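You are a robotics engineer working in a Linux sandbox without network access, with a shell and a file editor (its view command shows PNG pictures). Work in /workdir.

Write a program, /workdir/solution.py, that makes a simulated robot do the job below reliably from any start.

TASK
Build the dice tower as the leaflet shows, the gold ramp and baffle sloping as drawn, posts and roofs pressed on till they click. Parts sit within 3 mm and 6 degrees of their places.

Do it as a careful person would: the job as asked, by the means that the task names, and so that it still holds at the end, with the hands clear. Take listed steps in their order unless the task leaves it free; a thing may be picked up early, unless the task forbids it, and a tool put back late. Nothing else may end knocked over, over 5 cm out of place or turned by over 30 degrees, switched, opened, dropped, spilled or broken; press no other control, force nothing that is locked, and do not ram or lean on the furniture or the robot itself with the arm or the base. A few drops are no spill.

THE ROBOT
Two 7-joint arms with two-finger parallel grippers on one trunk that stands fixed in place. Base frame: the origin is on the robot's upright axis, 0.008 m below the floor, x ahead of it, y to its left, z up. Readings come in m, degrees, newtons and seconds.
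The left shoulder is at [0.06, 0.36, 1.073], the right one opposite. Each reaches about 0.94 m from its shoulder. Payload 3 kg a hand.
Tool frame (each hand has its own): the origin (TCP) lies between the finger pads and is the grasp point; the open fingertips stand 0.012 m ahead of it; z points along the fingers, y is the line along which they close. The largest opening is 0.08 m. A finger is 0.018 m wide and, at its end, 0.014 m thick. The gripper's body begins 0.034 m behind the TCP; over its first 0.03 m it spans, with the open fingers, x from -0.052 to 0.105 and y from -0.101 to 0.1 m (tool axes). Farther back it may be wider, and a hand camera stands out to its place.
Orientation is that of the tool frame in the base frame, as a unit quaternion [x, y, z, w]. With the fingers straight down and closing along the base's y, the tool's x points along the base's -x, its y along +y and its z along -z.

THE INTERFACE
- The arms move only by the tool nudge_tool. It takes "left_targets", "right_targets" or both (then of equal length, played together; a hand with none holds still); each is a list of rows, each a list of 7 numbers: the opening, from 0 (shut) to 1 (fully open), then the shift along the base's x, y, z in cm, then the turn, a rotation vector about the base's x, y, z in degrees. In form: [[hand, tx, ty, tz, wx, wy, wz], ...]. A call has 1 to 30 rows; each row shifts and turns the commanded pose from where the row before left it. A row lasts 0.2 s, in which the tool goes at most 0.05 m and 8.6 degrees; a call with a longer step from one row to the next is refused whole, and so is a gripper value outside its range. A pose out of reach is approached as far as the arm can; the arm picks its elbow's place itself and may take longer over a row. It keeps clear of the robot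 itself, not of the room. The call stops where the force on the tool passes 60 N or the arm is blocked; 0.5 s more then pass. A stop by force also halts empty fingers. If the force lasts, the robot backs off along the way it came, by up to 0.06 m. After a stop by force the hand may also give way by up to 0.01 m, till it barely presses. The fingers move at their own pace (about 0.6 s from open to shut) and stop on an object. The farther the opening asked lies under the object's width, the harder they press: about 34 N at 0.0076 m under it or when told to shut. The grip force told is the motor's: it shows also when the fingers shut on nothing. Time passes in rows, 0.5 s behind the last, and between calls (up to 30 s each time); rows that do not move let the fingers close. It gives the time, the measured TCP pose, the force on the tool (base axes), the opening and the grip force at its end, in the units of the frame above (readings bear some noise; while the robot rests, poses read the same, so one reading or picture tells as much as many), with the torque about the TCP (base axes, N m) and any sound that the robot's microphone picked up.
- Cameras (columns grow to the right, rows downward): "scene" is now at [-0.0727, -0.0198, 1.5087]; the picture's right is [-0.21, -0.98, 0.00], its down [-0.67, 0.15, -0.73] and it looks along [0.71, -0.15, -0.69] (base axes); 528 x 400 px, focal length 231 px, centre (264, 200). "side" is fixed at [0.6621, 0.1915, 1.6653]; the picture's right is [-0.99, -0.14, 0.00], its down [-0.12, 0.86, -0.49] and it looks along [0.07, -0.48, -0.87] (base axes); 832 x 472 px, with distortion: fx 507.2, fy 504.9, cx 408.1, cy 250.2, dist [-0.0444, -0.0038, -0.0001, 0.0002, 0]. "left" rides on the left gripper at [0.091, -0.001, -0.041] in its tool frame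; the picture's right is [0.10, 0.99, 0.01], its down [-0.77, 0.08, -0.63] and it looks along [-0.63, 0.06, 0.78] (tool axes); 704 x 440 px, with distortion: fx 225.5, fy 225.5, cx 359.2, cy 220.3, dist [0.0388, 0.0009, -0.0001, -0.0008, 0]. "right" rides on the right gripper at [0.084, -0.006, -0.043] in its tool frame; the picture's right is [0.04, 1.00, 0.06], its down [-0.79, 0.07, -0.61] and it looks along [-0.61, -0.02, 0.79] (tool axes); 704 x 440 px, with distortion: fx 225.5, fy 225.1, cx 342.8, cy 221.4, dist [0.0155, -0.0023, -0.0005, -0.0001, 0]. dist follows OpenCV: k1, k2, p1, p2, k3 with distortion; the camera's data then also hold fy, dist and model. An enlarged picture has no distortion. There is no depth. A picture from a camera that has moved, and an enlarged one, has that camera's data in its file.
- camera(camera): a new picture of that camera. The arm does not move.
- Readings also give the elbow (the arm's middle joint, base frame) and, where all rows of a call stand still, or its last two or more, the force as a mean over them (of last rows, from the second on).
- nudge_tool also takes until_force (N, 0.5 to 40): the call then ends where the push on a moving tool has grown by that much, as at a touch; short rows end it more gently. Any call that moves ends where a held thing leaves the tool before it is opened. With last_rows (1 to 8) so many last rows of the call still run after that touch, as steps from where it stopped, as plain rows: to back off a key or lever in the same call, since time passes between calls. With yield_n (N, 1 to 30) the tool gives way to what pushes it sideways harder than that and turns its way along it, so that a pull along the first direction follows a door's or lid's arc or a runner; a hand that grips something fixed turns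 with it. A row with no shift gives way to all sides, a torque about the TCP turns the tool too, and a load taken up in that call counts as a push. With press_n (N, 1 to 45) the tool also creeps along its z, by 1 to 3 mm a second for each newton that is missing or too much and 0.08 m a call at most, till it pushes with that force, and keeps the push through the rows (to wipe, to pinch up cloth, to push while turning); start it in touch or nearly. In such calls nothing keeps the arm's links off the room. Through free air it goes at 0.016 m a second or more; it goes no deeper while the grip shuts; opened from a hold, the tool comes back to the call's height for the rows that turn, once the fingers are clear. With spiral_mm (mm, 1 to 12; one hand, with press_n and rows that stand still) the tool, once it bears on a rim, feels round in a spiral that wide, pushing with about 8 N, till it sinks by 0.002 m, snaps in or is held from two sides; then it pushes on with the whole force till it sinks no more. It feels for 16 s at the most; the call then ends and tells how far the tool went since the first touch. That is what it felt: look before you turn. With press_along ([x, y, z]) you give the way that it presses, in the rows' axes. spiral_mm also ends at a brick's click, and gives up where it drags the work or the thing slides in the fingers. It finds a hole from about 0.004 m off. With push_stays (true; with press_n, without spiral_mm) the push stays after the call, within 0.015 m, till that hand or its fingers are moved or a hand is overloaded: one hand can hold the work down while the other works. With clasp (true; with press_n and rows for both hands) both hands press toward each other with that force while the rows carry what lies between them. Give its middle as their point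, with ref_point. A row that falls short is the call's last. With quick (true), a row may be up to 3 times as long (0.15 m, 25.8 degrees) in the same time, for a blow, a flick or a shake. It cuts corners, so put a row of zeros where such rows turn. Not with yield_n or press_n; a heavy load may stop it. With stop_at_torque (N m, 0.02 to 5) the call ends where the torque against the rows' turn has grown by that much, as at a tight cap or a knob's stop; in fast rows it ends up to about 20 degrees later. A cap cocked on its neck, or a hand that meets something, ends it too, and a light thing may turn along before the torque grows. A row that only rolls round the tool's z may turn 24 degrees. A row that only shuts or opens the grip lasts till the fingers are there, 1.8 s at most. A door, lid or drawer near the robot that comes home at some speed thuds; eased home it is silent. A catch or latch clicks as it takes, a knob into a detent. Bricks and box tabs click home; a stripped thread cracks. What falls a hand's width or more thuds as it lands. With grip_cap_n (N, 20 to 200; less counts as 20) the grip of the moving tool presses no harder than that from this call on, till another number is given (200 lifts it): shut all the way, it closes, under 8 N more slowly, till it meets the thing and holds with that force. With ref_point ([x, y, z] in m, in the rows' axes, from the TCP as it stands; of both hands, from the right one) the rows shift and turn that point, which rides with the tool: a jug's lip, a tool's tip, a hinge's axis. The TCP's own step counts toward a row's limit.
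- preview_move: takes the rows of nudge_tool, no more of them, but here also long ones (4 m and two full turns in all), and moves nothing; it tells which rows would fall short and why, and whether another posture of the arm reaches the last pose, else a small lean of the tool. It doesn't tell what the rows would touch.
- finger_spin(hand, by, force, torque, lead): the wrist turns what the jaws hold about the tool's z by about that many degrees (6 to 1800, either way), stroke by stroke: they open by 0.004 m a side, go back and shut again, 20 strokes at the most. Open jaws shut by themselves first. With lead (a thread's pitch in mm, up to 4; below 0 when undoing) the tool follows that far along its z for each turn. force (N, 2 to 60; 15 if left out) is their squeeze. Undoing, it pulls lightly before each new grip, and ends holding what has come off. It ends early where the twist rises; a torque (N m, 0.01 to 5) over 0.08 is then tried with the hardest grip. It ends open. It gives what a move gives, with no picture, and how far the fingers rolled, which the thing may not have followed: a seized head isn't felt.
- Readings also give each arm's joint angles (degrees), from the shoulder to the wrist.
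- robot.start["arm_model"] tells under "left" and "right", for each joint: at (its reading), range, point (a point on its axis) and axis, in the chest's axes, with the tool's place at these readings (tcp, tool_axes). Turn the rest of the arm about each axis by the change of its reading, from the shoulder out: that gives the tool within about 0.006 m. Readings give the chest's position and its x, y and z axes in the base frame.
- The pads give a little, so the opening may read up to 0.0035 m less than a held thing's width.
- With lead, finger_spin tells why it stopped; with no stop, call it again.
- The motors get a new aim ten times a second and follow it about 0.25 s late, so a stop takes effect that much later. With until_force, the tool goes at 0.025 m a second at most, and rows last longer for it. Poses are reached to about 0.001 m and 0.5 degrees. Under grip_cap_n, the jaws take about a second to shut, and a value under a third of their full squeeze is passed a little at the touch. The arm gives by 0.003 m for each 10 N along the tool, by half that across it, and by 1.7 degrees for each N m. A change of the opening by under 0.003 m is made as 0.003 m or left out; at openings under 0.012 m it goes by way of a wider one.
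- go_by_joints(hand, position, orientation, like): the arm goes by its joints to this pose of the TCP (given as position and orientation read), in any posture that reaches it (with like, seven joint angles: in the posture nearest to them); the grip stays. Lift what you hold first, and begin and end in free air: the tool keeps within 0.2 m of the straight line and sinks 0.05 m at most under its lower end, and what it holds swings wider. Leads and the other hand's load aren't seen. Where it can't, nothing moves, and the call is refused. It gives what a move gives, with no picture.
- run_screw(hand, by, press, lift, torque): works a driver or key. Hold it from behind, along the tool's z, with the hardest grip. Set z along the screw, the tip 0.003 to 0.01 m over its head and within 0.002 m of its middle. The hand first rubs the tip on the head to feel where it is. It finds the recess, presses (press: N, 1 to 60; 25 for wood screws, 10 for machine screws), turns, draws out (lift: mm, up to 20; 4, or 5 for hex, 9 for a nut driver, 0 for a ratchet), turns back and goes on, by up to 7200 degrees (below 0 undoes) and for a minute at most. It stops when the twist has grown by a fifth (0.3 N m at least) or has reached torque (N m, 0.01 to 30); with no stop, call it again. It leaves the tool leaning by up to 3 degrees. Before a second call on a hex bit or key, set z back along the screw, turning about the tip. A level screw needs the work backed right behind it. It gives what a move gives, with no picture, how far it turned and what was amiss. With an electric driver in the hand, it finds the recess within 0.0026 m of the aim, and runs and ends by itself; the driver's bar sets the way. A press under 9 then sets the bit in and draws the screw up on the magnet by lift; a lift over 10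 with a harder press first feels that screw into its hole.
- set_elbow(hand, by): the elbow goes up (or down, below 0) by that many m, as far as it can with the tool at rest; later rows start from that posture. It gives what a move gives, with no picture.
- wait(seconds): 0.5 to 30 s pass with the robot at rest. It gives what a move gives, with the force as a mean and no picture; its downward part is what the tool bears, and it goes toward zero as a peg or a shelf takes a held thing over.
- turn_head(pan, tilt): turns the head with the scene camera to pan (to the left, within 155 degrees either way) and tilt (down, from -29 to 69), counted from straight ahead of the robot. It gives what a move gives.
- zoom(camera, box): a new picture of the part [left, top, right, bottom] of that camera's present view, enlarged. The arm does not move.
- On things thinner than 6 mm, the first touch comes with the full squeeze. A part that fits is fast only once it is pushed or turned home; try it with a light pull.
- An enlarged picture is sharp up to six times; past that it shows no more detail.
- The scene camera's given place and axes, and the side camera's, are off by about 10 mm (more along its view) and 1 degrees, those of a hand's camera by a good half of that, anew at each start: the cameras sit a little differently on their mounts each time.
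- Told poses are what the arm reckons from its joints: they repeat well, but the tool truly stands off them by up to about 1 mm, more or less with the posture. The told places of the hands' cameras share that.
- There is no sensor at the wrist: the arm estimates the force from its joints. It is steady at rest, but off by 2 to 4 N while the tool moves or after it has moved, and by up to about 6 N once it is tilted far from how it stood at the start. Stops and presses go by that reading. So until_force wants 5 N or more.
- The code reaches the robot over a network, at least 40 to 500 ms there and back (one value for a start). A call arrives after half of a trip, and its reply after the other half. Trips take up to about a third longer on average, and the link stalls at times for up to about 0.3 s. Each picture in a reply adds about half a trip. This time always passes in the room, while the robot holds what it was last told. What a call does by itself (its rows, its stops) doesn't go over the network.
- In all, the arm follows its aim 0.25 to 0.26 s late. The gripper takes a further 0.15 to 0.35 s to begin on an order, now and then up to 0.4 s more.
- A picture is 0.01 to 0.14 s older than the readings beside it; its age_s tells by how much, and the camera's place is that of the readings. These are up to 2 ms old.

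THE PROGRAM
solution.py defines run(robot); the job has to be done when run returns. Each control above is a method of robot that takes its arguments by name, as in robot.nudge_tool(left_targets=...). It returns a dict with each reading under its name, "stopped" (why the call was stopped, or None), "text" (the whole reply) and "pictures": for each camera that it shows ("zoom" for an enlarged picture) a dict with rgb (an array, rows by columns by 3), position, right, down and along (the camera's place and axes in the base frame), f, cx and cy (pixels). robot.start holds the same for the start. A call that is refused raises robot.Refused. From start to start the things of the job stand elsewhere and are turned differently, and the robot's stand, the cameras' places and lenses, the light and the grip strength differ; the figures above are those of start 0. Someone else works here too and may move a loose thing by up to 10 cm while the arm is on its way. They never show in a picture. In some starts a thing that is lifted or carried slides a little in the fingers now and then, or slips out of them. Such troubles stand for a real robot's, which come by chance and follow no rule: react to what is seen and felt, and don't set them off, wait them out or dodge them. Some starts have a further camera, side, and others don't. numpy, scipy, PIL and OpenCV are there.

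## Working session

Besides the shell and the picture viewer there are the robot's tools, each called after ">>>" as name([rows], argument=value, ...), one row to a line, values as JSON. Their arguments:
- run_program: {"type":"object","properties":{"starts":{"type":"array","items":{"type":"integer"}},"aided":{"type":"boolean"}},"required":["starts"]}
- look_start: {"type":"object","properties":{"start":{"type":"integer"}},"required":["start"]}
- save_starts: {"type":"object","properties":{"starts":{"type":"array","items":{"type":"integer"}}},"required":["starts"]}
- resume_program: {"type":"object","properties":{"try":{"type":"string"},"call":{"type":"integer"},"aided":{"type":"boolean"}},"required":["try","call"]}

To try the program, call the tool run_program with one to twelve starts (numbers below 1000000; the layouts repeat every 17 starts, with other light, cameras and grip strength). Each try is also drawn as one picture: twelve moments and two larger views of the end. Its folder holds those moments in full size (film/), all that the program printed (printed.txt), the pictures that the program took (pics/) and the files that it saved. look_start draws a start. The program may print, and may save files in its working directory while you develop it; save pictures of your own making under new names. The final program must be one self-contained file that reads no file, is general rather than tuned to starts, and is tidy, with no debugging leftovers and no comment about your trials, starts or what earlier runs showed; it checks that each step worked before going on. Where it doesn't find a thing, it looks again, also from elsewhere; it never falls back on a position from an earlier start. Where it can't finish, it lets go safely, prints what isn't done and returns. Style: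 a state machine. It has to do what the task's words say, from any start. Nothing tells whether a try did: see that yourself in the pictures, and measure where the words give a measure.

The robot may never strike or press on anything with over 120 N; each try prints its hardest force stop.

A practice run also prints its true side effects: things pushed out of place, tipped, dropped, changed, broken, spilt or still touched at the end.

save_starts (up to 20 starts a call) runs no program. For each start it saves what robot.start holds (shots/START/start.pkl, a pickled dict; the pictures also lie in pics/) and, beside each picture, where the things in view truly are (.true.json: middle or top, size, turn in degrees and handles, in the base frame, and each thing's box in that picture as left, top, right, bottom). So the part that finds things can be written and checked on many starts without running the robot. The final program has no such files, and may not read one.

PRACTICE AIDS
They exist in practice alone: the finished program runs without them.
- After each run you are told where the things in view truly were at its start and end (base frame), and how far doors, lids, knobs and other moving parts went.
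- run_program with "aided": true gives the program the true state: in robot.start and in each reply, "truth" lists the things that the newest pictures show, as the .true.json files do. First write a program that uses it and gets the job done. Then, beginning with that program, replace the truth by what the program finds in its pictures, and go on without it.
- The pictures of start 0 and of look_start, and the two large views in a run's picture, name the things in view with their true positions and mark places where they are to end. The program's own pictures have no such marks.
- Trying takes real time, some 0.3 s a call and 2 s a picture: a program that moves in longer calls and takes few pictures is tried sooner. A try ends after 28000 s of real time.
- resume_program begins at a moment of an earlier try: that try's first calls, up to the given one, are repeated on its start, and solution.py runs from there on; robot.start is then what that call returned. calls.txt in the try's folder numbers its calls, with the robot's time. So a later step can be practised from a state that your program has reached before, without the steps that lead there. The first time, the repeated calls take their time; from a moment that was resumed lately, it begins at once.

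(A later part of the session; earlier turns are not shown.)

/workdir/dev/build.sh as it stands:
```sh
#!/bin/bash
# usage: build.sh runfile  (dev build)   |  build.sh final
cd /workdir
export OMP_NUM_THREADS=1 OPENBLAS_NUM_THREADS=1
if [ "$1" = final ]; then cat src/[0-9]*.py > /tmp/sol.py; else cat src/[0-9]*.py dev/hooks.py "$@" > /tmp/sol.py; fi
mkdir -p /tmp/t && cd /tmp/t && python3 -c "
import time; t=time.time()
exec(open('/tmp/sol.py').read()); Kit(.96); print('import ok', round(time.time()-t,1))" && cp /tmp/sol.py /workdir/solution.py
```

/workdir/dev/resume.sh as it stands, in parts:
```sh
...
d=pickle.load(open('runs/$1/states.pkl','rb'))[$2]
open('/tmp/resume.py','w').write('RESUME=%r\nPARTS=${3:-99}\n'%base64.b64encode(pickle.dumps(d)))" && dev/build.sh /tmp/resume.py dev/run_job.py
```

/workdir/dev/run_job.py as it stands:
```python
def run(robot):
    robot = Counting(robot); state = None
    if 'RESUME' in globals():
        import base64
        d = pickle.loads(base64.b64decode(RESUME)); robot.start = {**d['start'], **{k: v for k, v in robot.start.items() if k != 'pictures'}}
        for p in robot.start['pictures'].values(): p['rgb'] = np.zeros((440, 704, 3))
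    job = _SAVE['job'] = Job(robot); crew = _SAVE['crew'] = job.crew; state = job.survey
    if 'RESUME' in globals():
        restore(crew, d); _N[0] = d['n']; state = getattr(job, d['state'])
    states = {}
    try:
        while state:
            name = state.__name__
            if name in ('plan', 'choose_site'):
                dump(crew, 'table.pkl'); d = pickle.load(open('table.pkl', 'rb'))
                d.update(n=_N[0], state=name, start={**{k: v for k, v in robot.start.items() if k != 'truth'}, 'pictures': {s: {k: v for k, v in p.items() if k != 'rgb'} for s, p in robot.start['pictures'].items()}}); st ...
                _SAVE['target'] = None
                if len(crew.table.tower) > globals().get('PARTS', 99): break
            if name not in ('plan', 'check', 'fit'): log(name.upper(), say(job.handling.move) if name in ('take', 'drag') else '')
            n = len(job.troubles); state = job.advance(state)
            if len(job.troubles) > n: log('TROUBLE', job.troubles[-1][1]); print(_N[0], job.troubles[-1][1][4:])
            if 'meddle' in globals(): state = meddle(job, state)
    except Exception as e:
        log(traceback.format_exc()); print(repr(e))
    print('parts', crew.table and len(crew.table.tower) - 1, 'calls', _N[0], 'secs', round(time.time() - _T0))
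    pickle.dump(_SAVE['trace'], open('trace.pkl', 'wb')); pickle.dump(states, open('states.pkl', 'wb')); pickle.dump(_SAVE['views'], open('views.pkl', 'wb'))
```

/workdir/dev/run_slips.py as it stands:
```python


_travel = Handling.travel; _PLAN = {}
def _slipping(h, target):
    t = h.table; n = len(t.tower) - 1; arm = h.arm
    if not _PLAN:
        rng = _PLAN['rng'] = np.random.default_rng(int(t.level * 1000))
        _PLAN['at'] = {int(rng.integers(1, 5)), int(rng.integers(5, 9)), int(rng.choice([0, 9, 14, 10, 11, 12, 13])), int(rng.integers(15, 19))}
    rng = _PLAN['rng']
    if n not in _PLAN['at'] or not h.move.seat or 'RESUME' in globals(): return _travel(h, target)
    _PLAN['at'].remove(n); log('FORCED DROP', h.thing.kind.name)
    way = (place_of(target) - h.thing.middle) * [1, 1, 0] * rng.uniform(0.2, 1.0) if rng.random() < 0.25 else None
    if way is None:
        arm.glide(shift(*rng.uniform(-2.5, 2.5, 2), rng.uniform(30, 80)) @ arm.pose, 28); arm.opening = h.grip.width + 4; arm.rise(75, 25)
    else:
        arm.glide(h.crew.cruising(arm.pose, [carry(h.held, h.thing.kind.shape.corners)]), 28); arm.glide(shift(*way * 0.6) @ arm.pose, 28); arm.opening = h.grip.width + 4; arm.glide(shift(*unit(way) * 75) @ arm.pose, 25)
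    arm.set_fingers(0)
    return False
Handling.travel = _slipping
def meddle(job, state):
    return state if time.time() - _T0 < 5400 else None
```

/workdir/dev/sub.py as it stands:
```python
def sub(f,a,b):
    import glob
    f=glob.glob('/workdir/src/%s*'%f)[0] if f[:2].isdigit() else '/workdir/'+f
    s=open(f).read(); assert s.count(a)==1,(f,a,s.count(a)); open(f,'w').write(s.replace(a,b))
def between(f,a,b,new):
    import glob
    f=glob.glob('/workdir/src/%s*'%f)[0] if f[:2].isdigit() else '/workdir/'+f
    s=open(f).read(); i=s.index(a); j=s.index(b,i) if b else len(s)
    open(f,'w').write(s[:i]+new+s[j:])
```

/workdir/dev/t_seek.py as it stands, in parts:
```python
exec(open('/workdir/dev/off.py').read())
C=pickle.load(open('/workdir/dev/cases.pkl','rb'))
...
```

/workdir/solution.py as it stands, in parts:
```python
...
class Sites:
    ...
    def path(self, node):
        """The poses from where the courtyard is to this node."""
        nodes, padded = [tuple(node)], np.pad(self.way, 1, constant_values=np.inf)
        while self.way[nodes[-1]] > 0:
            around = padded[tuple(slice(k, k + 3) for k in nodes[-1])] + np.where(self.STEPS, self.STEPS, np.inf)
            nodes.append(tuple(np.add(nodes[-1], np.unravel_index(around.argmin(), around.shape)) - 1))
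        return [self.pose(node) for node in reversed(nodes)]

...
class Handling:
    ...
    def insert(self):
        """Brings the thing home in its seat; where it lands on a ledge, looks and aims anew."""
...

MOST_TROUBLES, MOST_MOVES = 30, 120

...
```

>>> run_program(starts=[1,3,6,7,9,10,11,12,13,14], aided=true)

```text
start 1: the program crashed; ended at 3 s after 1 calls; force stops 0; side effects: none; picture: runs/022_start1/film.png
truly, at the start (base frame, m): tower courtyard middle [0.784, -0.042, 0.75], turned -90.0 degrees; dice ramp middle [0.862, 0.29, 0.751], turned -48.0 degrees; gate wall middle [0.778, 0.162, 0.764], turned 96.0 degrees; window wall middle [0.735, 0.158, 0.764], turned 96.0 degrees; plain wall middle [0.738, -0.314, 0.764], turned 96.0 degrees; window wall middle [0.821, 0.167, 0.764], turned 96.0 degrees; plain wall middle [0.692, 0.154, 0.764], turned 96.0 degrees; window wall middle [0.823, -0.305, 0.764], turned -84.0 degrees; plain wall middle [0.781, -0.31, 0.764], turned 96.0 degrees; window wall middle [0.866, -0.301, 0.764], turned -84.0 degrees; dice baffle middle [0.662, 0.271, 0.75], turned -49.0 degrees; battlement crown middle [0.779, -0.455, 0.745], turned -98.0 degrees; grooved post middle [0.702, 0.055, 0.802], turned -84.0 degrees; grooved post middle [0.745, 0.059, 0.802], turned -84.0 degrees; grooved post middle [0.788, 0.063, 0.802], turned -84.0 degrees; grooved post middle [0.83, 0.067, 0.802], turned -84.0 degrees
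truly, at the end (base frame, m): tower courtyard middle [0.784, -0.042, 0.75], turned -90.0 degrees; dice ramp middle [0.862, 0.29, 0.751], turned -48.0 degrees; gate wall middle [0.778, 0.162, 0.764], turned 96.0 degrees; window wall middle [0.735, 0.158, 0.764], turned 96.0 degrees; plain wall middle [0.738, -0.314, 0.764], turned 96.0 degrees; window wall middle [0.821, 0.167, 0.764], turned 96.0 degrees; plain wall middle [0.692, 0.154, 0.764], turned 96.0 degrees; window wall middle [0.823, -0.305, 0.764], turned -84.0 degrees; plain wall middle [0.781, -0.31, 0.764], turned 96.0 degrees; window wall middle [0.866, -0.301, 0.764], turned -84.0 degrees; dice baffle middle [0.662, 0.271, 0.75], turned -49.0 degrees; battlement crown middle [0.779, -0.455, 0.745], turned -98.0 degrees; grooved post middle [0.702, 0.055, 0.802], turned -84.0 degrees; grooved post middle [0.745, 0.059, 0.802], turned -84.0 degrees; grooved post middle [0.788, 0.063, 0.802], turned -84.0 degrees; grooved post middle [0.83, 0.067, 0.802], turned -84.0 degrees
Traceback (most recent call last):
  File "solution.py", line 2342, in run
    Job(robot).run()
    ~~~~~~~~~~~~~~^^
  File "solution.py", line 2236, in run
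    state = self.advance(state)
  File "solution.py", line 2240, in advance
    return state()
  File "solution.py", line 2250, in survey
    self.crew.survey()
    ~~~~~~~~~~~~~~~~^^
  File "solution.py", line 1444, in survey
    self.calibrate(arm)
    ~~~~~~~~~~~~~~^^^^^
  File "solution.py", line 2368, in g
    r = f(*a, **k); after(r, *a, **k); return r
  File "solution.py", line 1211, in calibrate
    self.travel(arm, arm.station(ahead, outward))
    ~~~~~~~~~~~^^^^^^^^^^^^^^^^^^^^^^^^^^^^^^^^^^
  File "solution.py", line 1160, in travel
    self.park(other)
    ~~~~~~~~~^^^^^^^
  File "solution.py", line 1165, in park
    self._go_over(arm, arm.station(370, 110))
    ~~~~~~~~~~~~~^^^^^^^^^^^^^^^^^^^^^^^^^^^^
  File "solution.py", line 1173, in _go_over
    return arm.follow(arm.between(start, up, step) + [up] + arm.between(up, over, step) + [over]
           ~~~~~~~~~~^^^^^^^^^^^^^^^^^^^^^^^^^^^^^^^^^^^^^^^^^^^^^^^^^^^^^^^^^^^^^^^^^^^^^^^^^^^
  File "solution.py", line 2419, in g
    after(b, r, *a, **k); return r
    ~~~~~^^^^^^^^^^^^^^^
  File "solution.py", line 2445, in _followed
    h = _SAVE['job'].handling
        ~~~~~^^^^^^^
KeyError: 'job'

start 3: the program crashed; ended at 3 s after 1 calls; force stops 0; side effects: none; picture: runs/022_start3/film.png
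truly, at the start (base frame, m): tower courtyard middle [0.828, -0.185, 0.749], turned -131.0 degrees; dice ramp middle [0.783, 0.135, 0.75], turned -86.0 degrees; gate wall middle [0.814, 0.046, 0.762], turned -91.0 degrees; window wall middle [0.855, 0.045, 0.762], turned -91.0 degrees; plain wall middle [0.773, 0.047, 0.762], turned -91.0 degrees; window wall middle [0.762, -0.423, 0.762], turned -91.0 degrees; plain wall middle [0.721, -0.422, 0.762], turned -91.0 degrees; window wall middle [0.803, -0.424, 0.762], turned -91.0 degrees; plain wall middle [0.732, 0.048, 0.762], turned -91.0 degrees; window wall middle [0.844, -0.425, 0.762], turned -91.0 degrees; dice baffle middle [0.637, 0.152, 0.749], turned -101.0 degrees; battlement crown middle [0.731, -0.574, 0.743], turned -107.0 degrees; grooved post middle [0.73, -0.052, 0.798], turned -91.0 degrees; grooved post middle [0.771, -0.053, 0.798], turned -91.0 degrees; grooved post middle [0.812, -0.054, 0.798], turned -91.0 degrees; grooved post middle [0.853, -0.055, 0.798], turned -91.0 degrees
truly, at the end (base frame, m): tower courtyard middle [0.828, -0.185, 0.749], turned -131.0 degrees; dice ramp middle [0.783, 0.135, 0.75], turned -86.0 degrees; gate wall middle [0.814, 0.046, 0.762], turned -91.0 degrees; window wall middle [0.855, 0.045, 0.762], turned -91.0 degrees; plain wall middle [0.773, 0.047, 0.762], turned -91.0 degrees; window wall middle [0.762, -0.423, 0.762], turned -91.0 degrees; plain wall middle [0.721, -0.422, 0.762], turned -91.0 degrees; window wall middle [0.803, -0.424, 0.762], turned -91.0 degrees; plain wall middle [0.732, 0.048, 0.762], turned -91.0 degrees; window wall middle [0.844, -0.425, 0.762], turned -91.0 degrees; dice baffle middle [0.637, 0.152, 0.749], turned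 -101.0 degrees; battlement crown middle [0.731, -0.574, 0.743], turned -107.0 degrees; grooved post middle [0.73, -0.052, 0.798], turned -91.0 degrees; grooved post middle [0.771, -0.053, 0.798], turned -91.0 degrees; grooved post middle [0.812, -0.054, 0.798], turned -91.0 degrees; grooved post middle [0.853, -0.055, 0.798], turned -91.0 degrees
Traceback (most recent call last):
  File "solution.py", line 2342, in run
    Job(robot).run()
    ~~~~~~~~~~~~~~^^
  File "solution.py", line 2236, in run
    state = self.advance(state)
  File "solution.py", line 2240, in advance
    return state()
  File "solution.py", line 2250, in survey
    self.crew.survey()
    ~~~~~~~~~~~~~~~~^^
  File "solution.py", line 1444, in survey
    self.calibrate(arm)
    ~~~~~~~~~~~~~~^^^^^
  File "solution.py", line 2368, in g
    r = f(*a, **k); after(r, *a, **k); return r
  File "solution.py", line 1211, in calibrate
    self.travel(arm, arm.station(ahead, outward))
    ~~~~~~~~~~~^^^^^^^^^^^^^^^^^^^^^^^^^^^^^^^^^^
  File "solution.py", line 1160, in travel
    self.park(other)
    ~~~~~~~~~^^^^^^^
  File "solution.py", line 1165, in park
    self._go_over(arm, arm.station(370, 110))
    ~~~~~~~~~~~~~^^^^^^^^^^^^^^^^^^^^^^^^^^^^
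  File "solution.py", line 1173, in _go_over
    return arm.follow(arm.between(start, up, step) + [up] + arm.between(up, over, step) + [over]
           ~~~~~~~~~~^^^^^^^^^^^^^^^^^^^^^^^^^^^^^^^^^^^^^^^^^^^^^^^^^^^^^^^^^^^^^^^^^^^^^^^^^^^
  File "solution.py", line 2419, in g
    after(b, r, *a, **k); return r
    ~~~~~^^^^^^^^^^^^^^^
  File "solution.py", line 2445, in _followed
    h = _SAVE['job'].handling
        ~~~~~^^^^^^^
KeyError: 'job'

start 6: the program crashed; ended at 2 s after 1 calls; force stops 0; side effects: none; picture: runs/022_start6/film.png
truly, at the start (base frame, m): tower courtyard middle [0.728, -0.226, 0.761], turned -96.0 degrees; dice ramp middle [0.844, 0.102, 0.762], turned -86.0 degrees; gate wall middle [0.816, 0.019, 0.775], turned -96.0 degrees; window wall middle [0.73, 0.028, 0.775], turned -96.0 degrees; plain wall middle [0.771, -0.449, 0.775], turned 84.0 degrees; window wall middle [0.728, -0.444, 0.775], turned -96.0 degrees; plain wall middle [0.684, -0.44, 0.775], turned -96.0 degrees; window wall middle [0.86, 0.015, 0.775], turned 84.0 degrees; plain wall middle [0.814, -0.453, 0.775], turned 84.0 degrees; window wall middle [0.773, 0.023, 0.775], turned 84.0 degrees; dice baffle middle [0.73, 0.2, 0.761], turned -107.0 degrees; battlement crown middle [0.799, -0.568, 0.756], turned -115.0 degrees; grooved post middle [0.72, -0.072, 0.814], turned -96.0 degrees; grooved post middle [0.763, -0.076, 0.814], turned -96.0 degrees; grooved post middle [0.807, -0.08, 0.814], turned -96.0 degrees; grooved post middle [0.85, -0.085, 0.814], turned -96.0 degrees
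truly, at the end (base frame, m): tower courtyard middle [0.728, -0.226, 0.761], turned -96.0 degrees; dice ramp middle [0.844, 0.102, 0.762], turned -86.0 degrees; gate wall middle [0.816, 0.019, 0.775], turned -96.0 degrees; window wall middle [0.73, 0.028, 0.775], turned -96.0 degrees; plain wall middle [0.771, -0.449, 0.775], turned 84.0 degrees; window wall middle [0.728, -0.444, 0.775], turned -96.0 degrees; plain wall middle [0.684, -0.44, 0.775], turned -96.0 degrees; window wall middle [0.86, 0.015, 0.775], turned 84.0 degrees; plain wall middle [0.814, -0.453, 0.775], turned 84.0 degrees; window wall middle [0.773, 0.023, 0.775], turned 84.0 degrees; dice baffle middle [0.73, 0.2, 0.761], turned -107.0 degrees; battlement crown middle [0.799, -0.568, 0.756], turned -115.0 degrees; grooved post middle [0.72, -0.072, 0.814], turned -96.0 degrees; grooved post middle [0.763, -0.076, 0.814], turned -96.0 degrees; grooved post middle [0.807, -0.08, 0.814], turned -96.0 degrees; grooved post middle [0.85, -0.085, 0.814], turned -96.0 degrees
Traceback (most recent call last):
  File "solution.py", line 2342, in run
    Job(robot).run()
    ~~~~~~~~~~~~~~^^
  File "solution.py", line 2236, in run
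    state = self.advance(state)
  File "solution.py", line 2240, in advance
    return state()
  File "solution.py", line 2250, in survey
    self.crew.survey()
    ~~~~~~~~~~~~~~~~^^
  File "solution.py", line 1444, in survey
    self.calibrate(arm)
    ~~~~~~~~~~~~~~^^^^^
  File "solution.py", line 2368, in g
    r = f(*a, **k); after(r, *a, **k); return r
  File "solution.py", line 1211, in calibrate
    self.travel(arm, arm.station(ahead, outward))
    ~~~~~~~~~~~^^^^^^^^^^^^^^^^^^^^^^^^^^^^^^^^^^
  File "solution.py", line 1160, in travel
    self.park(other)
    ~~~~~~~~~^^^^^^^
  File "solution.py", line 1165, in park
    self._go_over(arm, arm.station(370, 110))
    ~~~~~~~~~~~~~^^^^^^^^^^^^^^^^^^^^^^^^^^^^
  File "solution.py", line 1173, in _go_over
    return arm.follow(arm.between(start, up, step) + [up] + arm.between(up, over, step) + [over]
           ~~~~~~~~~~^^^^^^^^^^^^^^^^^^^^^^^^^^^^^^^^^^^^^^^^^^^^^^^^^^^^^^^^^^^^^^^^^^^^^^^^^^^
  File "solution.py", line 2419, in g
    after(b, r, *a, **k); return r
    ~~~~~^^^^^^^^^^^^^^^
  File "solution.py", line 2445, in _followed
    h = _SAVE['job'].handling
        ~~~~~^^^^^^^
KeyError: 'job'

start 7: the program crashed; ended at 3 s after 1 calls; force stops 0; side effects: none; picture: runs/022_start7/film.png
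truly, at the start (base frame, m): tower courtyard middle [0.67, -0.286, 0.754], turned -117.0 degrees; dice ramp middle [0.848, -0.03, 0.755], turned -107.0 degrees; gate wall middle [0.709, -0.077, 0.768], turned -102.0 degrees; window wall middle [0.61, -0.536, 0.768], turned -102.0 degrees; plain wall middle [0.789, -0.094, 0.768], turned -102.0 degrees; window wall middle [0.69, -0.554, 0.768], turned 78.0 degrees; plain wall middle [0.65, -0.545, 0.768], turned -102.0 degrees; window wall middle [0.749, -0.086, 0.768], turned 78.0 degrees; plain wall middle [0.829, -0.103, 0.768], turned -102.0 degrees; window wall middle [0.73, -0.562, 0.768], turned -102.0 degrees; dice baffle middle [0.641, 0.036, 0.754], turned -108.0 degrees; battlement crown middle [0.744, -0.659, 0.749], turned -74.0 degrees; grooved post middle [0.688, -0.175, 0.804], turned -102.0 degrees; grooved post middle [0.728, -0.183, 0.804], turned -102.0 degrees; grooved post middle [0.768, -0.192, 0.804], turned -102.0 degrees; grooved post middle [0.808, -0.201, 0.804], turned -102.0 degrees
truly, at the end (base frame, m): tower courtyard middle [0.67, -0.286, 0.754], turned -117.0 degrees; dice ramp middle [0.848, -0.03, 0.755], turned -107.0 degrees; gate wall middle [0.709, -0.077, 0.768], turned -102.0 degrees; window wall middle [0.61, -0.536, 0.768], turned -102.0 degrees; plain wall middle [0.789, -0.094, 0.768], turned -102.0 degrees; window wall middle [0.69, -0.554, 0.768], turned 78.0 degrees; plain wall middle [0.65, -0.545, 0.768], turned -102.0 degrees; window wall middle [0.749, -0.086, 0.768], turned 78.0 degrees; plain wall middle [0.829, -0.103, 0.768], turned -102.0 degrees; window wall middle [0.73, -0.562, 0.768], turned -102.0 degrees; dice baffle middle [0.641, 0.036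, 0.754], turned -108.0 degrees; battlement crown middle [0.744, -0.659, 0.749], turned -74.0 degrees; grooved post middle [0.688, -0.175, 0.804], turned -102.0 degrees; grooved post middle [0.728, -0.183, 0.804], turned -102.0 degrees; grooved post middle [0.768, -0.192, 0.804], turned -102.0 degrees; grooved post middle [0.808, -0.201, 0.804], turned -102.0 degrees
Traceback (most recent call last):
  File "solution.py", line 2342, in run
    Job(robot).run()
    ~~~~~~~~~~~~~~^^
  File "solution.py", line 2236, in run
    state = self.advance(state)
  File "solution.py", line 2240, in advance
    return state()
  File "solution.py", line 2250, in survey
    self.crew.survey()
    ~~~~~~~~~~~~~~~~^^
  File "solution.py", line 1444, in survey
    self.calibrate(arm)
    ~~~~~~~~~~~~~~^^^^^
  File "solution.py", line 2368, in g
    r = f(*a, **k); after(r, *a, **k); return r
  File "solution.py", line 1211, in calibrate
    self.travel(arm, arm.station(ahead, outward))
    ~~~~~~~~~~~^^^^^^^^^^^^^^^^^^^^^^^^^^^^^^^^^^
  File "solution.py", line 1160, in travel
    self.park(other)
    ~~~~~~~~~^^^^^^^
  File "solution.py", line 1165, in park
    self._go_over(arm, arm.station(370, 110))
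    ~~~~~~~~~~~~~^^^^^^^^^^^^^^^^^^^^^^^^^^^^
  File "solution.py", line 1173, in _go_over
    return arm.follow(arm.between(start, up, step) + [up] + arm.between(up, over, step) + [over]
           ~~~~~~~~~~^^^^^^^^^^^^^^^^^^^^^^^^^^^^^^^^^^^^^^^^^^^^^^^^^^^^^^^^^^^^^^^^^^^^^^^^^^^
  File "solution.py", line 2419, in g
    after(b, r, *a, **k); return r
    ~~~~~^^^^^^^^^^^^^^^
  File "solution.py", line 2445, in _followed
    h = _SAVE['job'].handling
        ~~~~~^^^^^^^
KeyError: 'job'

start 9: the program crashed; ended at 3 s after 1 calls; force stops 0; side effects: none; picture: runs/022_start9/film.png
truly, at the start (base frame, m): tower courtyard middle [0.789, -0.15, 0.751], turned -62.0 degrees; dice ramp middle [0.833, 0.278, 0.752], turned -81.0 degrees; gate wall middle [0.756, -0.371, 0.765], turned -89.0 degrees; window wall middle [0.712, -0.371, 0.765], turned -89.0 degrees; plain wall middle [0.752, 0.099, 0.765], turned -89.0 degrees; window wall middle [0.708, 0.099, 0.765], turned -89.0 degrees; plain wall middle [0.796, 0.1, 0.765], turned -89.0 degrees; window wall middle [0.8, -0.37, 0.765], turned -89.0 degrees; plain wall middle [0.84, 0.1, 0.765], turned -89.0 degrees; window wall middle [0.844, -0.37, 0.765], turned -89.0 degrees; dice baffle middle [0.686, 0.217, 0.751], turned -116.0 degrees; battlement crown middle [0.813, -0.528, 0.745], turned -39.0 degrees; grooved post middle [0.709, -0.001, 0.804], turned -89.0 degrees; grooved post middle [0.753, -0.001, 0.804], turned -89.0 degrees; grooved post middle [0.797, 0.0, 0.804], turned -89.0 degrees; grooved post middle [0.841, 0.0, 0.804], turned -89.0 degrees
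truly, at the end (base frame, m): tower courtyard middle [0.789, -0.15, 0.751], turned -62.0 degrees; dice ramp middle [0.833, 0.278, 0.752], turned -81.0 degrees; gate wall middle [0.756, -0.371, 0.765], turned -89.0 degrees; window wall middle [0.712, -0.371, 0.765], turned -89.0 degrees; plain wall middle [0.752, 0.099, 0.765], turned -89.0 degrees; window wall middle [0.708, 0.099, 0.765], turned -89.0 degrees; plain wall middle [0.796, 0.1, 0.765], turned -89.0 degrees; window wall middle [0.8, -0.37, 0.765], turned -89.0 degrees; plain wall middle [0.84, 0.1, 0.765], turned -89.0 degrees; window wall middle [0.844, -0.37, 0.765], turned -89.0 degrees; dice baffle middle [0.686, 0.217, 0.751], turned -116.0 degrees; battlement crown middle [0.813, -0.528, 0.745], turned -39.0 degrees; grooved post middle [0.709, -0.001, 0.804], turned -89.0 degrees; grooved post middle [0.753, -0.001, 0.804], turned -89.0 degrees; grooved post middle [0.797, 0.0, 0.804], turned -89.0 degrees; grooved post middle [0.841, 0.0, 0.804], turned -89.0 degrees
Traceback (most recent call last):
  File "solution.py", line 2342, in run
    Job(robot).run()
    ~~~~~~~~~~~~~~^^
  File "solution.py", line 2236, in run
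    state = self.advance(state)
  File "solution.py", line 2240, in advance
    return state()
  File "solution.py", line 2250, in survey
    self.crew.survey()
    ~~~~~~~~~~~~~~~~^^
  File "solution.py", line 1444, in survey
    self.calibrate(arm)
    ~~~~~~~~~~~~~~^^^^^
  File "solution.py", line 2368, in g
    r = f(*a, **k); after(r, *a, **k); return r
  File "solution.py", line 1211, in calibrate
    self.travel(arm, arm.station(ahead, outward))
    ~~~~~~~~~~~^^^^^^^^^^^^^^^^^^^^^^^^^^^^^^^^^^
  File "solution.py", line 1160, in travel
    self.park(other)
    ~~~~~~~~~^^^^^^^
  File "solution.py", line 1165, in park
    self._go_over(arm, arm.station(370, 110))
    ~~~~~~~~~~~~~^^^^^^^^^^^^^^^^^^^^^^^^^^^^
  File "solution.py", line 1173, in _go_over
    return arm.follow(arm.between(start, up, step) + [up] + arm.between(up, over, step) + [over]
           ~~~~~~~~~~^^^^^^^^^^^^^^^^^^^^^^^^^^^^^^^^^^^^^^^^^^^^^^^^^^^^^^^^^^^^^^^^^^^^^^^^^^^
  File "solution.py", line 2419, in g
    after(b, r, *a, **k); return r
    ~~~~~^^^^^^^^^^^^^^^
  File "solution.py", line 2445, in _followed
    h = _SAVE['job'].handling
        ~~~~~^^^^^^^
KeyError: 'job'

start 10: the program crashed; ended at 3 s after 1 calls; force stops 0; side effects: none; picture: runs/022_start10/film.png
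truly, at the start (base frame, m): tower courtyard middle [0.729, -0.05, 0.752], turned -83.0 degrees; dice ramp middle [0.943, 0.299, 0.753], turned -127.0 degrees; gate wall middle [0.748, 0.16, 0.765], turned -84.0 degrees; window wall middle [0.789, 0.164, 0.765], turned -84.0 degrees; plain wall middle [0.707, 0.156, 0.765], turned -84.0 degrees; window wall middle [0.794, -0.308, 0.765], turned -84.0 degrees; plain wall middle [0.83, 0.168, 0.765], turned -84.0 degrees; window wall middle [0.835, -0.304, 0.765], turned -84.0 degrees; plain wall middle [0.753, -0.312, 0.765], turned -84.0 degrees; window wall middle [0.876, -0.3, 0.765], turned -84.0 degrees; dice baffle middle [0.644, 0.322, 0.752], turned -51.0 degrees; battlement crown middle [0.823, -0.439, 0.747], turned -105.0 degrees; grooved post middle [0.717, 0.056, 0.802], turned -84.0 degrees; grooved post middle [0.758, 0.06, 0.802], turned -84.0 degrees; grooved post middle [0.799, 0.064, 0.802], turned -84.0 degrees; grooved post middle [0.84, 0.068, 0.802], turned -84.0 degrees
truly, at the end (base frame, m): tower courtyard middle [0.729, -0.05, 0.752], turned -83.0 degrees; dice ramp middle [0.943, 0.299, 0.753], turned -127.0 degrees; gate wall middle [0.748, 0.16, 0.765], turned -84.0 degrees; window wall middle [0.789, 0.164, 0.765], turned -84.0 degrees; plain wall middle [0.707, 0.156, 0.765], turned -84.0 degrees; window wall middle [0.794, -0.308, 0.765], turned -84.0 degrees; plain wall middle [0.83, 0.168, 0.765], turned -84.0 degrees; window wall middle [0.835, -0.304, 0.765], turned -84.0 degrees; plain wall middle [0.753, -0.312, 0.765], turned -84.0 degrees; window wall middle [0.876, -0.3, 0.765], turned -84.0 degrees; dice baffle middle [0.644, 0.322, 0.752], turned -51.0 degrees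; battlement crown middle [0.823, -0.439, 0.747], turned -105.0 degrees; grooved post middle [0.717, 0.056, 0.802], turned -84.0 degrees; grooved post middle [0.758, 0.06, 0.802], turned -84.0 degrees; grooved post middle [0.799, 0.064, 0.802], turned -84.0 degrees; grooved post middle [0.84, 0.068, 0.802], turned -84.0 degrees
Traceback (most recent call last):
  File "solution.py", line 2342, in run
    Job(robot).run()
    ~~~~~~~~~~~~~~^^
  File "solution.py", line 2236, in run
    state = self.advance(state)
  File "solution.py", line 2240, in advance
    return state()
  File "solution.py", line 2250, in survey
    self.crew.survey()
    ~~~~~~~~~~~~~~~~^^
  File "solution.py", line 1444, in survey
    self.calibrate(arm)
    ~~~~~~~~~~~~~~^^^^^
  File "solution.py", line 2368, in g
    r = f(*a, **k); after(r, *a, **k); return r
  File "solution.py", line 1211, in calibrate
    self.travel(arm, arm.station(ahead, outward))
    ~~~~~~~~~~~^^^^^^^^^^^^^^^^^^^^^^^^^^^^^^^^^^
  File "solution.py", line 1160, in travel
    self.park(other)
    ~~~~~~~~~^^^^^^^
  File "solution.py", line 1165, in park
    self._go_over(arm, arm.station(370, 110))
    ~~~~~~~~~~~~~^^^^^^^^^^^^^^^^^^^^^^^^^^^^
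  File "solution.py", line 1173, in _go_over
    return arm.follow(arm.between(start, up, step) + [up] + arm.between(up, over, step) + [over]
           ~~~~~~~~~~^^^^^^^^^^^^^^^^^^^^^^^^^^^^^^^^^^^^^^^^^^^^^^^^^^^^^^^^^^^^^^^^^^^^^^^^^^^
  File "solution.py", line 2419, in g
    after(b, r, *a, **k); return r
    ~~~~~^^^^^^^^^^^^^^^
  File "solution.py", line 2445, in _followed
    h = _SAVE['job'].handling
        ~~~~~^^^^^^^
KeyError: 'job'

start 11: the program crashed; ended at 4 s after 1 calls; force stops 0; side effects: none; picture: runs/022_start11/film.png
truly, at the start (base frame, m): tower courtyard middle [0.754, -0.109, 0.76], turned -65.0 degrees; dice ramp middle [0.874, -0.229, 0.761], turned -114.0 degrees; gate wall middle [0.851, -0.365, 0.773], turned -89.0 degrees; window wall middle [0.726, -0.368, 0.773], turned -89.0 degrees; plain wall middle [0.757, 0.103, 0.773], turned -89.0 degrees; window wall middle [0.768, -0.367, 0.773], turned -89.0 degrees; plain wall middle [0.799, 0.104, 0.773], turned -89.0 degrees; window wall middle [0.84, 0.105, 0.773], turned -89.0 degrees; plain wall middle [0.715, 0.102, 0.773], turned -89.0 degrees; window wall middle [0.809, -0.366, 0.773], turned -89.0 degrees; dice baffle middle [0.652, 0.246, 0.76], turned -65.0 degrees; battlement crown middle [0.809, -0.53, 0.755], turned -115.0 degrees; grooved post middle [0.718, 0.002, 0.811], turned -89.0 degrees; grooved post middle [0.759, 0.003, 0.811], turned -89.0 degrees; grooved post middle [0.801, 0.004, 0.811], turned -89.0 degrees; grooved post middle [0.843, 0.005, 0.811], turned -89.0 degrees
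truly, at the end (base frame, m): tower courtyard middle [0.754, -0.109, 0.76], turned -65.0 degrees; dice ramp middle [0.874, -0.229, 0.761], turned -114.0 degrees; gate wall middle [0.851, -0.365, 0.773], turned -89.0 degrees; window wall middle [0.726, -0.368, 0.773], turned -89.0 degrees; plain wall middle [0.757, 0.103, 0.773], turned -89.0 degrees; window wall middle [0.768, -0.367, 0.773], turned -89.0 degrees; plain wall middle [0.799, 0.104, 0.773], turned -89.0 degrees; window wall middle [0.84, 0.105, 0.773], turned -89.0 degrees; plain wall middle [0.715, 0.102, 0.773], turned -89.0 degrees; window wall middle [0.809, -0.366, 0.773], turned -89.0 degrees; dice baffle middle [0.652, 0.246, 0.76], turned -65.0 degrees; battlement crown middle [0.809, -0.53, 0.755], turned -115.0 degrees; grooved post middle [0.718, 0.002, 0.811], turned -89.0 degrees; grooved post middle [0.759, 0.003, 0.811], turned -89.0 degrees; grooved post middle [0.801, 0.004, 0.811], turned -89.0 degrees; grooved post middle [0.843, 0.005, 0.811], turned -89.0 degrees
Traceback (most recent call last):
  File "solution.py", line 2342, in run
    Job(robot).run()
    ~~~~~~~~~~~~~~^^
  File "solution.py", line 2236, in run
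    state = self.advance(state)
  File "solution.py", line 2240, in advance
    return state()
  File "solution.py", line 2250, in survey
    self.crew.survey()
    ~~~~~~~~~~~~~~~~^^
  File "solution.py", line 1444, in survey
    self.calibrate(arm)
    ~~~~~~~~~~~~~~^^^^^
  File "solution.py", line 2368, in g
    r = f(*a, **k); after(r, *a, **k); return r
  File "solution.py", line 1211, in calibrate
    self.travel(arm, arm.station(ahead, outward))
    ~~~~~~~~~~~^^^^^^^^^^^^^^^^^^^^^^^^^^^^^^^^^^
  File "solution.py", line 1160, in travel
    self.park(other)
    ~~~~~~~~~^^^^^^^
  File "solution.py", line 1165, in park
    self._go_over(arm, arm.station(370, 110))
    ~~~~~~~~~~~~~^^^^^^^^^^^^^^^^^^^^^^^^^^^^
  File "solution.py", line 1173, in _go_over
    return arm.follow(arm.between(start, up, step) + [up] + arm.between(up, over, step) + [over]
           ~~~~~~~~~~^^^^^^^^^^^^^^^^^^^^^^^^^^^^^^^^^^^^^^^^^^^^^^^^^^^^^^^^^^^^^^^^^^^^^^^^^^^
  File "solution.py", line 2419, in g
    after(b, r, *a, **k); return r
    ~~~~~^^^^^^^^^^^^^^^
  File "solution.py", line 2445, in _followed
    h = _SAVE['job'].handling
        ~~~~~^^^^^^^
KeyError: 'job'

start 12: the program crashed; ended at 3 s after 1 calls; force stops 0; side effects: none; picture: runs/022_start12/film.png
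truly, at the start (base frame, m): tower courtyard middle [0.828, -0.161, 0.749], turned -83.0 degrees; dice ramp middle [0.911, 0.165, 0.75], turned -76.0 degrees; gate wall middle [0.791, -0.403, 0.762], turned -91.0 degrees; window wall middle [0.708, -0.401, 0.762], turned -91.0 degrees; plain wall middle [0.833, -0.404, 0.762], turned 89.0 degrees; window wall middle [0.75, -0.402, 0.762], turned -91.0 degrees; plain wall middle [0.761, 0.068, 0.762], turned -91.0 degrees; window wall middle [0.844, 0.066, 0.762], turned -91.0 degrees; plain wall middle [0.72, 0.069, 0.762], turned -91.0 degrees; window wall middle [0.803, 0.067, 0.762], turned 89.0 degrees; dice baffle middle [0.72, 0.211, 0.749], turned -129.0 degrees; battlement crown middle [0.63, -0.521, 0.744], turned -96.0 degrees; grooved post middle [0.717, -0.031, 0.799], turned -91.0 degrees; grooved post middle [0.759, -0.032, 0.799], turned -91.0 degrees; grooved post middle [0.8, -0.033, 0.799], turned -91.0 degrees; grooved post middle [0.842, -0.034, 0.799], turned -91.0 degrees
truly, at the end (base frame, m): tower courtyard middle [0.828, -0.161, 0.749], turned -83.0 degrees; dice ramp middle [0.911, 0.165, 0.75], turned -76.0 degrees; gate wall middle [0.791, -0.403, 0.762], turned -91.0 degrees; window wall middle [0.708, -0.401, 0.762], turned -91.0 degrees; plain wall middle [0.833, -0.404, 0.762], turned 89.0 degrees; window wall middle [0.75, -0.402, 0.762], turned -91.0 degrees; plain wall middle [0.761, 0.068, 0.762], turned -91.0 degrees; window wall middle [0.844, 0.066, 0.762], turned -91.0 degrees; plain wall middle [0.72, 0.069, 0.762], turned -91.0 degrees; window wall middle [0.803, 0.067, 0.762], turned 89.0 degrees; dice baffle middle [0.72, 0.211, 0.749], turned -129.0 degrees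; battlement crown middle [0.63, -0.521, 0.744], turned -96.0 degrees; grooved post middle [0.717, -0.031, 0.799], turned -91.0 degrees; grooved post middle [0.759, -0.032, 0.799], turned -91.0 degrees; grooved post middle [0.8, -0.033, 0.799], turned -91.0 degrees; grooved post middle [0.842, -0.034, 0.799], turned -91.0 degrees
Traceback (most recent call last):
  File "solution.py", line 2342, in run
    Job(robot).run()
    ~~~~~~~~~~~~~~^^
  File "solution.py", line 2236, in run
    state = self.advance(state)
  File "solution.py", line 2240, in advance
    return state()
  File "solution.py", line 2250, in survey
    self.crew.survey()
    ~~~~~~~~~~~~~~~~^^
  File "solution.py", line 1444, in survey
    self.calibrate(arm)
    ~~~~~~~~~~~~~~^^^^^
  File "solution.py", line 2368, in g
    r = f(*a, **k); after(r, *a, **k); return r
  File "solution.py", line 1211, in calibrate
    self.travel(arm, arm.station(ahead, outward))
    ~~~~~~~~~~~^^^^^^^^^^^^^^^^^^^^^^^^^^^^^^^^^^
  File "solution.py", line 1160, in travel
    self.park(other)
    ~~~~~~~~~^^^^^^^
  File "solution.py", line 1165, in park
    self._go_over(arm, arm.station(370, 110))
    ~~~~~~~~~~~~~^^^^^^^^^^^^^^^^^^^^^^^^^^^^
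  File "solution.py", line 1173, in _go_over
    return arm.follow(arm.between(start, up, step) + [up] + arm.between(up, over, step) + [over]
           ~~~~~~~~~~^^^^^^^^^^^^^^^^^^^^^^^^^^^^^^^^^^^^^^^^^^^^^^^^^^^^^^^^^^^^^^^^^^^^^^^^^^^
  File "solution.py", line 2419, in g
    after(b, r, *a, **k); return r
    ~~~~~^^^^^^^^^^^^^^^
  File "solution.py", line 2445, in _followed
    h = _SAVE['job'].handling
        ~~~~~^^^^^^^
KeyError: 'job'

start 13: the program crashed; ended at 2 s after 1 calls; force stops 0; side effects: none; picture: runs/022_start13/film.png
truly, at the start (base frame, m): tower courtyard middle [0.684, -0.159, 0.76], turned -95.0 degrees; dice ramp middle [0.84, 0.163, 0.761], turned -73.0 degrees; gate wall middle [0.816, -0.425, 0.773], turned 88.0 degrees; window wall middle [0.692, -0.421, 0.773], turned -92.0 degrees; plain wall middle [0.79, 0.046, 0.773], turned -92.0 degrees; window wall middle [0.749, 0.047, 0.773], turned -92.0 degrees; plain wall middle [0.734, -0.423, 0.773], turned -92.0 degrees; window wall middle [0.775, -0.424, 0.773], turned -92.0 degrees; plain wall middle [0.832, 0.044, 0.773], turned -92.0 degrees; window wall middle [0.708, 0.048, 0.773], turned 88.0 degrees; dice baffle middle [0.607, 0.11, 0.76], turned -117.0 degrees; battlement crown middle [0.637, -0.606, 0.755], turned -111.0 degrees; grooved post middle [0.705, -0.052, 0.81], turned -92.0 degrees; grooved post middle [0.746, -0.053, 0.81], turned -92.0 degrees; grooved post middle [0.787, -0.054, 0.81], turned -92.0 degrees; grooved post middle [0.828, -0.056, 0.81], turned -92.0 degrees
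truly, at the end (base frame, m): tower courtyard middle [0.684, -0.159, 0.76], turned -95.0 degrees; dice ramp middle [0.84, 0.163, 0.761], turned -73.0 degrees; gate wall middle [0.816, -0.425, 0.773], turned 88.0 degrees; window wall middle [0.692, -0.421, 0.773], turned -92.0 degrees; plain wall middle [0.79, 0.046, 0.773], turned -92.0 degrees; window wall middle [0.749, 0.047, 0.773], turned -92.0 degrees; plain wall middle [0.734, -0.423, 0.773], turned -92.0 degrees; window wall middle [0.775, -0.424, 0.773], turned -92.0 degrees; plain wall middle [0.832, 0.044, 0.773], turned -92.0 degrees; window wall middle [0.708, 0.048, 0.773], turned 88.0 degrees; dice baffle middle [0.607, 0.11, 0.76], turned -117.0 degrees; battlement crown middle [0.637, -0.606, 0.755], turned -111.0 degrees; grooved post middle [0.705, -0.052, 0.81], turned -92.0 degrees; grooved post middle [0.746, -0.053, 0.81], turned -92.0 degrees; grooved post middle [0.787, -0.054, 0.81], turned -92.0 degrees; grooved post middle [0.828, -0.056, 0.81], turned -92.0 degrees
Traceback (most recent call last):
  File "solution.py", line 2342, in run
    Job(robot).run()
    ~~~~~~~~~~~~~~^^
  File "solution.py", line 2236, in run
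    state = self.advance(state)
  File "solution.py", line 2240, in advance
    return state()
  File "solution.py", line 2250, in survey
    self.crew.survey()
    ~~~~~~~~~~~~~~~~^^
  File "solution.py", line 1444, in survey
    self.calibrate(arm)
    ~~~~~~~~~~~~~~^^^^^
  File "solution.py", line 2368, in g
    r = f(*a, **k); after(r, *a, **k); return r
  File "solution.py", line 1211, in calibrate
    self.travel(arm, arm.station(ahead, outward))
    ~~~~~~~~~~~^^^^^^^^^^^^^^^^^^^^^^^^^^^^^^^^^^
  File "solution.py", line 1160, in travel
    self.park(other)
    ~~~~~~~~~^^^^^^^
  File "solution.py", line 1165, in park
    self._go_over(arm, arm.station(370, 110))
    ~~~~~~~~~~~~~^^^^^^^^^^^^^^^^^^^^^^^^^^^^
  File "solution.py", line 1173, in _go_over
    return arm.follow(arm.between(start, up, step) + [up] + arm.between(up, over, step) + [over]
           ~~~~~~~~~~^^^^^^^^^^^^^^^^^^^^^^^^^^^^^^^^^^^^^^^^^^^^^^^^^^^^^^^^^^^^^^^^^^^^^^^^^^^
  File "solution.py", line 2419, in g
    after(b, r, *a, **k); return r
    ~~~~~^^^^^^^^^^^^^^^
  File "solution.py", line 2445, in _followed
    h = _SAVE['job'].handling
        ~~~~~^^^^^^^
KeyError: 'job'

start 14: the program crashed; ended at 2 s after 1 calls; force stops 0; side effects: none; picture: runs/022_start14/film.png
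truly, at the start (base frame, m): tower courtyard middle [0.784, -0.204, 0.751], turned -78.0 degrees; dice ramp middle [0.784, 0.087, 0.752], turned -53.0 degrees; gate wall middle [0.847, -0.004, 0.764], turned 84.0 degrees; window wall middle [0.671, -0.458, 0.764], turned -96.0 degrees; plain wall middle [0.797, -0.472, 0.764], turned 84.0 degrees; window wall middle [0.713, -0.463, 0.764], turned -96.0 degrees; plain wall middle [0.755, -0.467, 0.764], turned 84.0 degrees; window wall middle [0.805, 0.0, 0.764], turned 84.0 degrees; plain wall middle [0.721, 0.009, 0.764], turned 84.0 degrees; window wall middle [0.763, 0.005, 0.764], turned 84.0 degrees; dice baffle middle [0.647, 0.121, 0.751], turned -87.0 degrees; battlement crown middle [0.704, -0.59, 0.746], turned -116.0 degrees; grooved post middle [0.71, -0.09, 0.802], turned -96.0 degrees; grooved post middle [0.752, -0.095, 0.802], turned -96.0 degrees; grooved post middle [0.794, -0.099, 0.802], turned -96.0 degrees; grooved post middle [0.836, -0.104, 0.802], turned -96.0 degrees
truly, at the end (base frame, m): tower courtyard middle [0.784, -0.204, 0.751], turned -78.0 degrees; dice ramp middle [0.784, 0.087, 0.752], turned -53.0 degrees; gate wall middle [0.847, -0.004, 0.764], turned 84.0 degrees; window wall middle [0.671, -0.458, 0.764], turned -96.0 degrees; plain wall middle [0.797, -0.472, 0.764], turned 84.0 degrees; window wall middle [0.713, -0.463, 0.764], turned -96.0 degrees; plain wall middle [0.755, -0.467, 0.764], turned 84.0 degrees; window wall middle [0.805, 0.0, 0.764], turned 84.0 degrees; plain wall middle [0.721, 0.009, 0.764], turned 84.0 degrees; window wall middle [0.763, 0.005, 0.764], turned 84.0 degrees; dice baffle middle [0.647, 0.121, 0.751], turned -87.0 degrees;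 battlement crown middle [0.704, -0.59, 0.746], turned -116.0 degrees; grooved post middle [0.71, -0.09, 0.802], turned -96.0 degrees; grooved post middle [0.752, -0.095, 0.802], turned -96.0 degrees; grooved post middle [0.794, -0.099, 0.802], turned -96.0 degrees; grooved post middle [0.836, -0.104, 0.802], turned -96.0 degrees
Traceback (most recent call last):
  File "solution.py", line 2342, in run
    Job(robot).run()
    ~~~~~~~~~~~~~~^^
  File "solution.py", line 2236, in run
    state = self.advance(state)
  File "solution.py", line 2240, in advance
    return state()
  File "solution.py", line 2250, in survey
    self.crew.survey()
    ~~~~~~~~~~~~~~~~^^
  File "solution.py", line 1444, in survey
    self.calibrate(arm)
    ~~~~~~~~~~~~~~^^^^^
  File "solution.py", line 2368, in g
    r = f(*a, **k); after(r, *a, **k); return r
  File "solution.py", line 1211, in calibrate
    self.travel(arm, arm.station(ahead, outward))
    ~~~~~~~~~~~^^^^^^^^^^^^^^^^^^^^^^^^^^^^^^^^^^
  File "solution.py", line 1160, in travel
    self.park(other)
    ~~~~~~~~~^^^^^^^
  File "solution.py", line 1165, in park
    self._go_over(arm, arm.station(370, 110))
    ~~~~~~~~~~~~~^^^^^^^^^^^^^^^^^^^^^^^^^^^^
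  File "solution.py", line 1173, in _go_over
    return arm.follow(arm.between(start, up, step) + [up] + arm.between(up, over, step) + [over]
           ~~~~~~~~~~^^^^^^^^^^^^^^^^^^^^^^^^^^^^^^^^^^^^^^^^^^^^^^^^^^^^^^^^^^^^^^^^^^^^^^^^^^^
  File "solution.py", line 2419, in g
    after(b, r, *a, **k); return r
    ~~~~~^^^^^^^^^^^^^^^
  File "solution.py", line 2445, in _followed
    h = _SAVE['job'].handling
        ~~~~~^^^^^^^
KeyError: 'job'
```

```bash
cd /workdir && python3 - <<'E'
import sys; sys.path.insert(0,'/workdir/dev')
from sub import *
sub('dev/run_job.py',"; print(_N[0], job.troubles[-1][1][4:])","")
sub('dev/run_job.py',"print('parts', crew.table","print('troubles', len(job.troubles), 'parts', crew.table")
sub('90',"MOST_TROUBLES, MOST_MOVES = 30, 120","MOST_TROUBLES, MOST_MOVES = 16, 60")
E
rm -rf runs/022_*; dev/build.sh dev/run_job.py dev/run_slips.py; grep -c "_SAVE\['job'\] = Job" solution.py; cat /tmp/c.txt /tmp/d.txt | sed 's/([^)]*)//g' | paste -sd'|'; pgrep -fa t_seek; df -h . | tail -1
```

```text
import ok 6.6
1
0 pl 1 0 -  14s|1 pl 1 0 0.59 C -  52s|3 ra 1 0 -  16s|4 ro 1 0 -  17s|5 po 1 0 -  16s|7 wi 1 0 -  14s|8 cr 1 0 -  33s|24 pl 1 0 0.45 F 0.48  39s|35 wi 1 0 -  14s|39 pl 1 0 -  14s|42 ra 1 0 -  16s|48 ba 1 0 -  34s|49 wi 1 0 -  16s|59 ga 1 0 -  15s
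/dev/vda        252G  6.2G   75G   8% /
```

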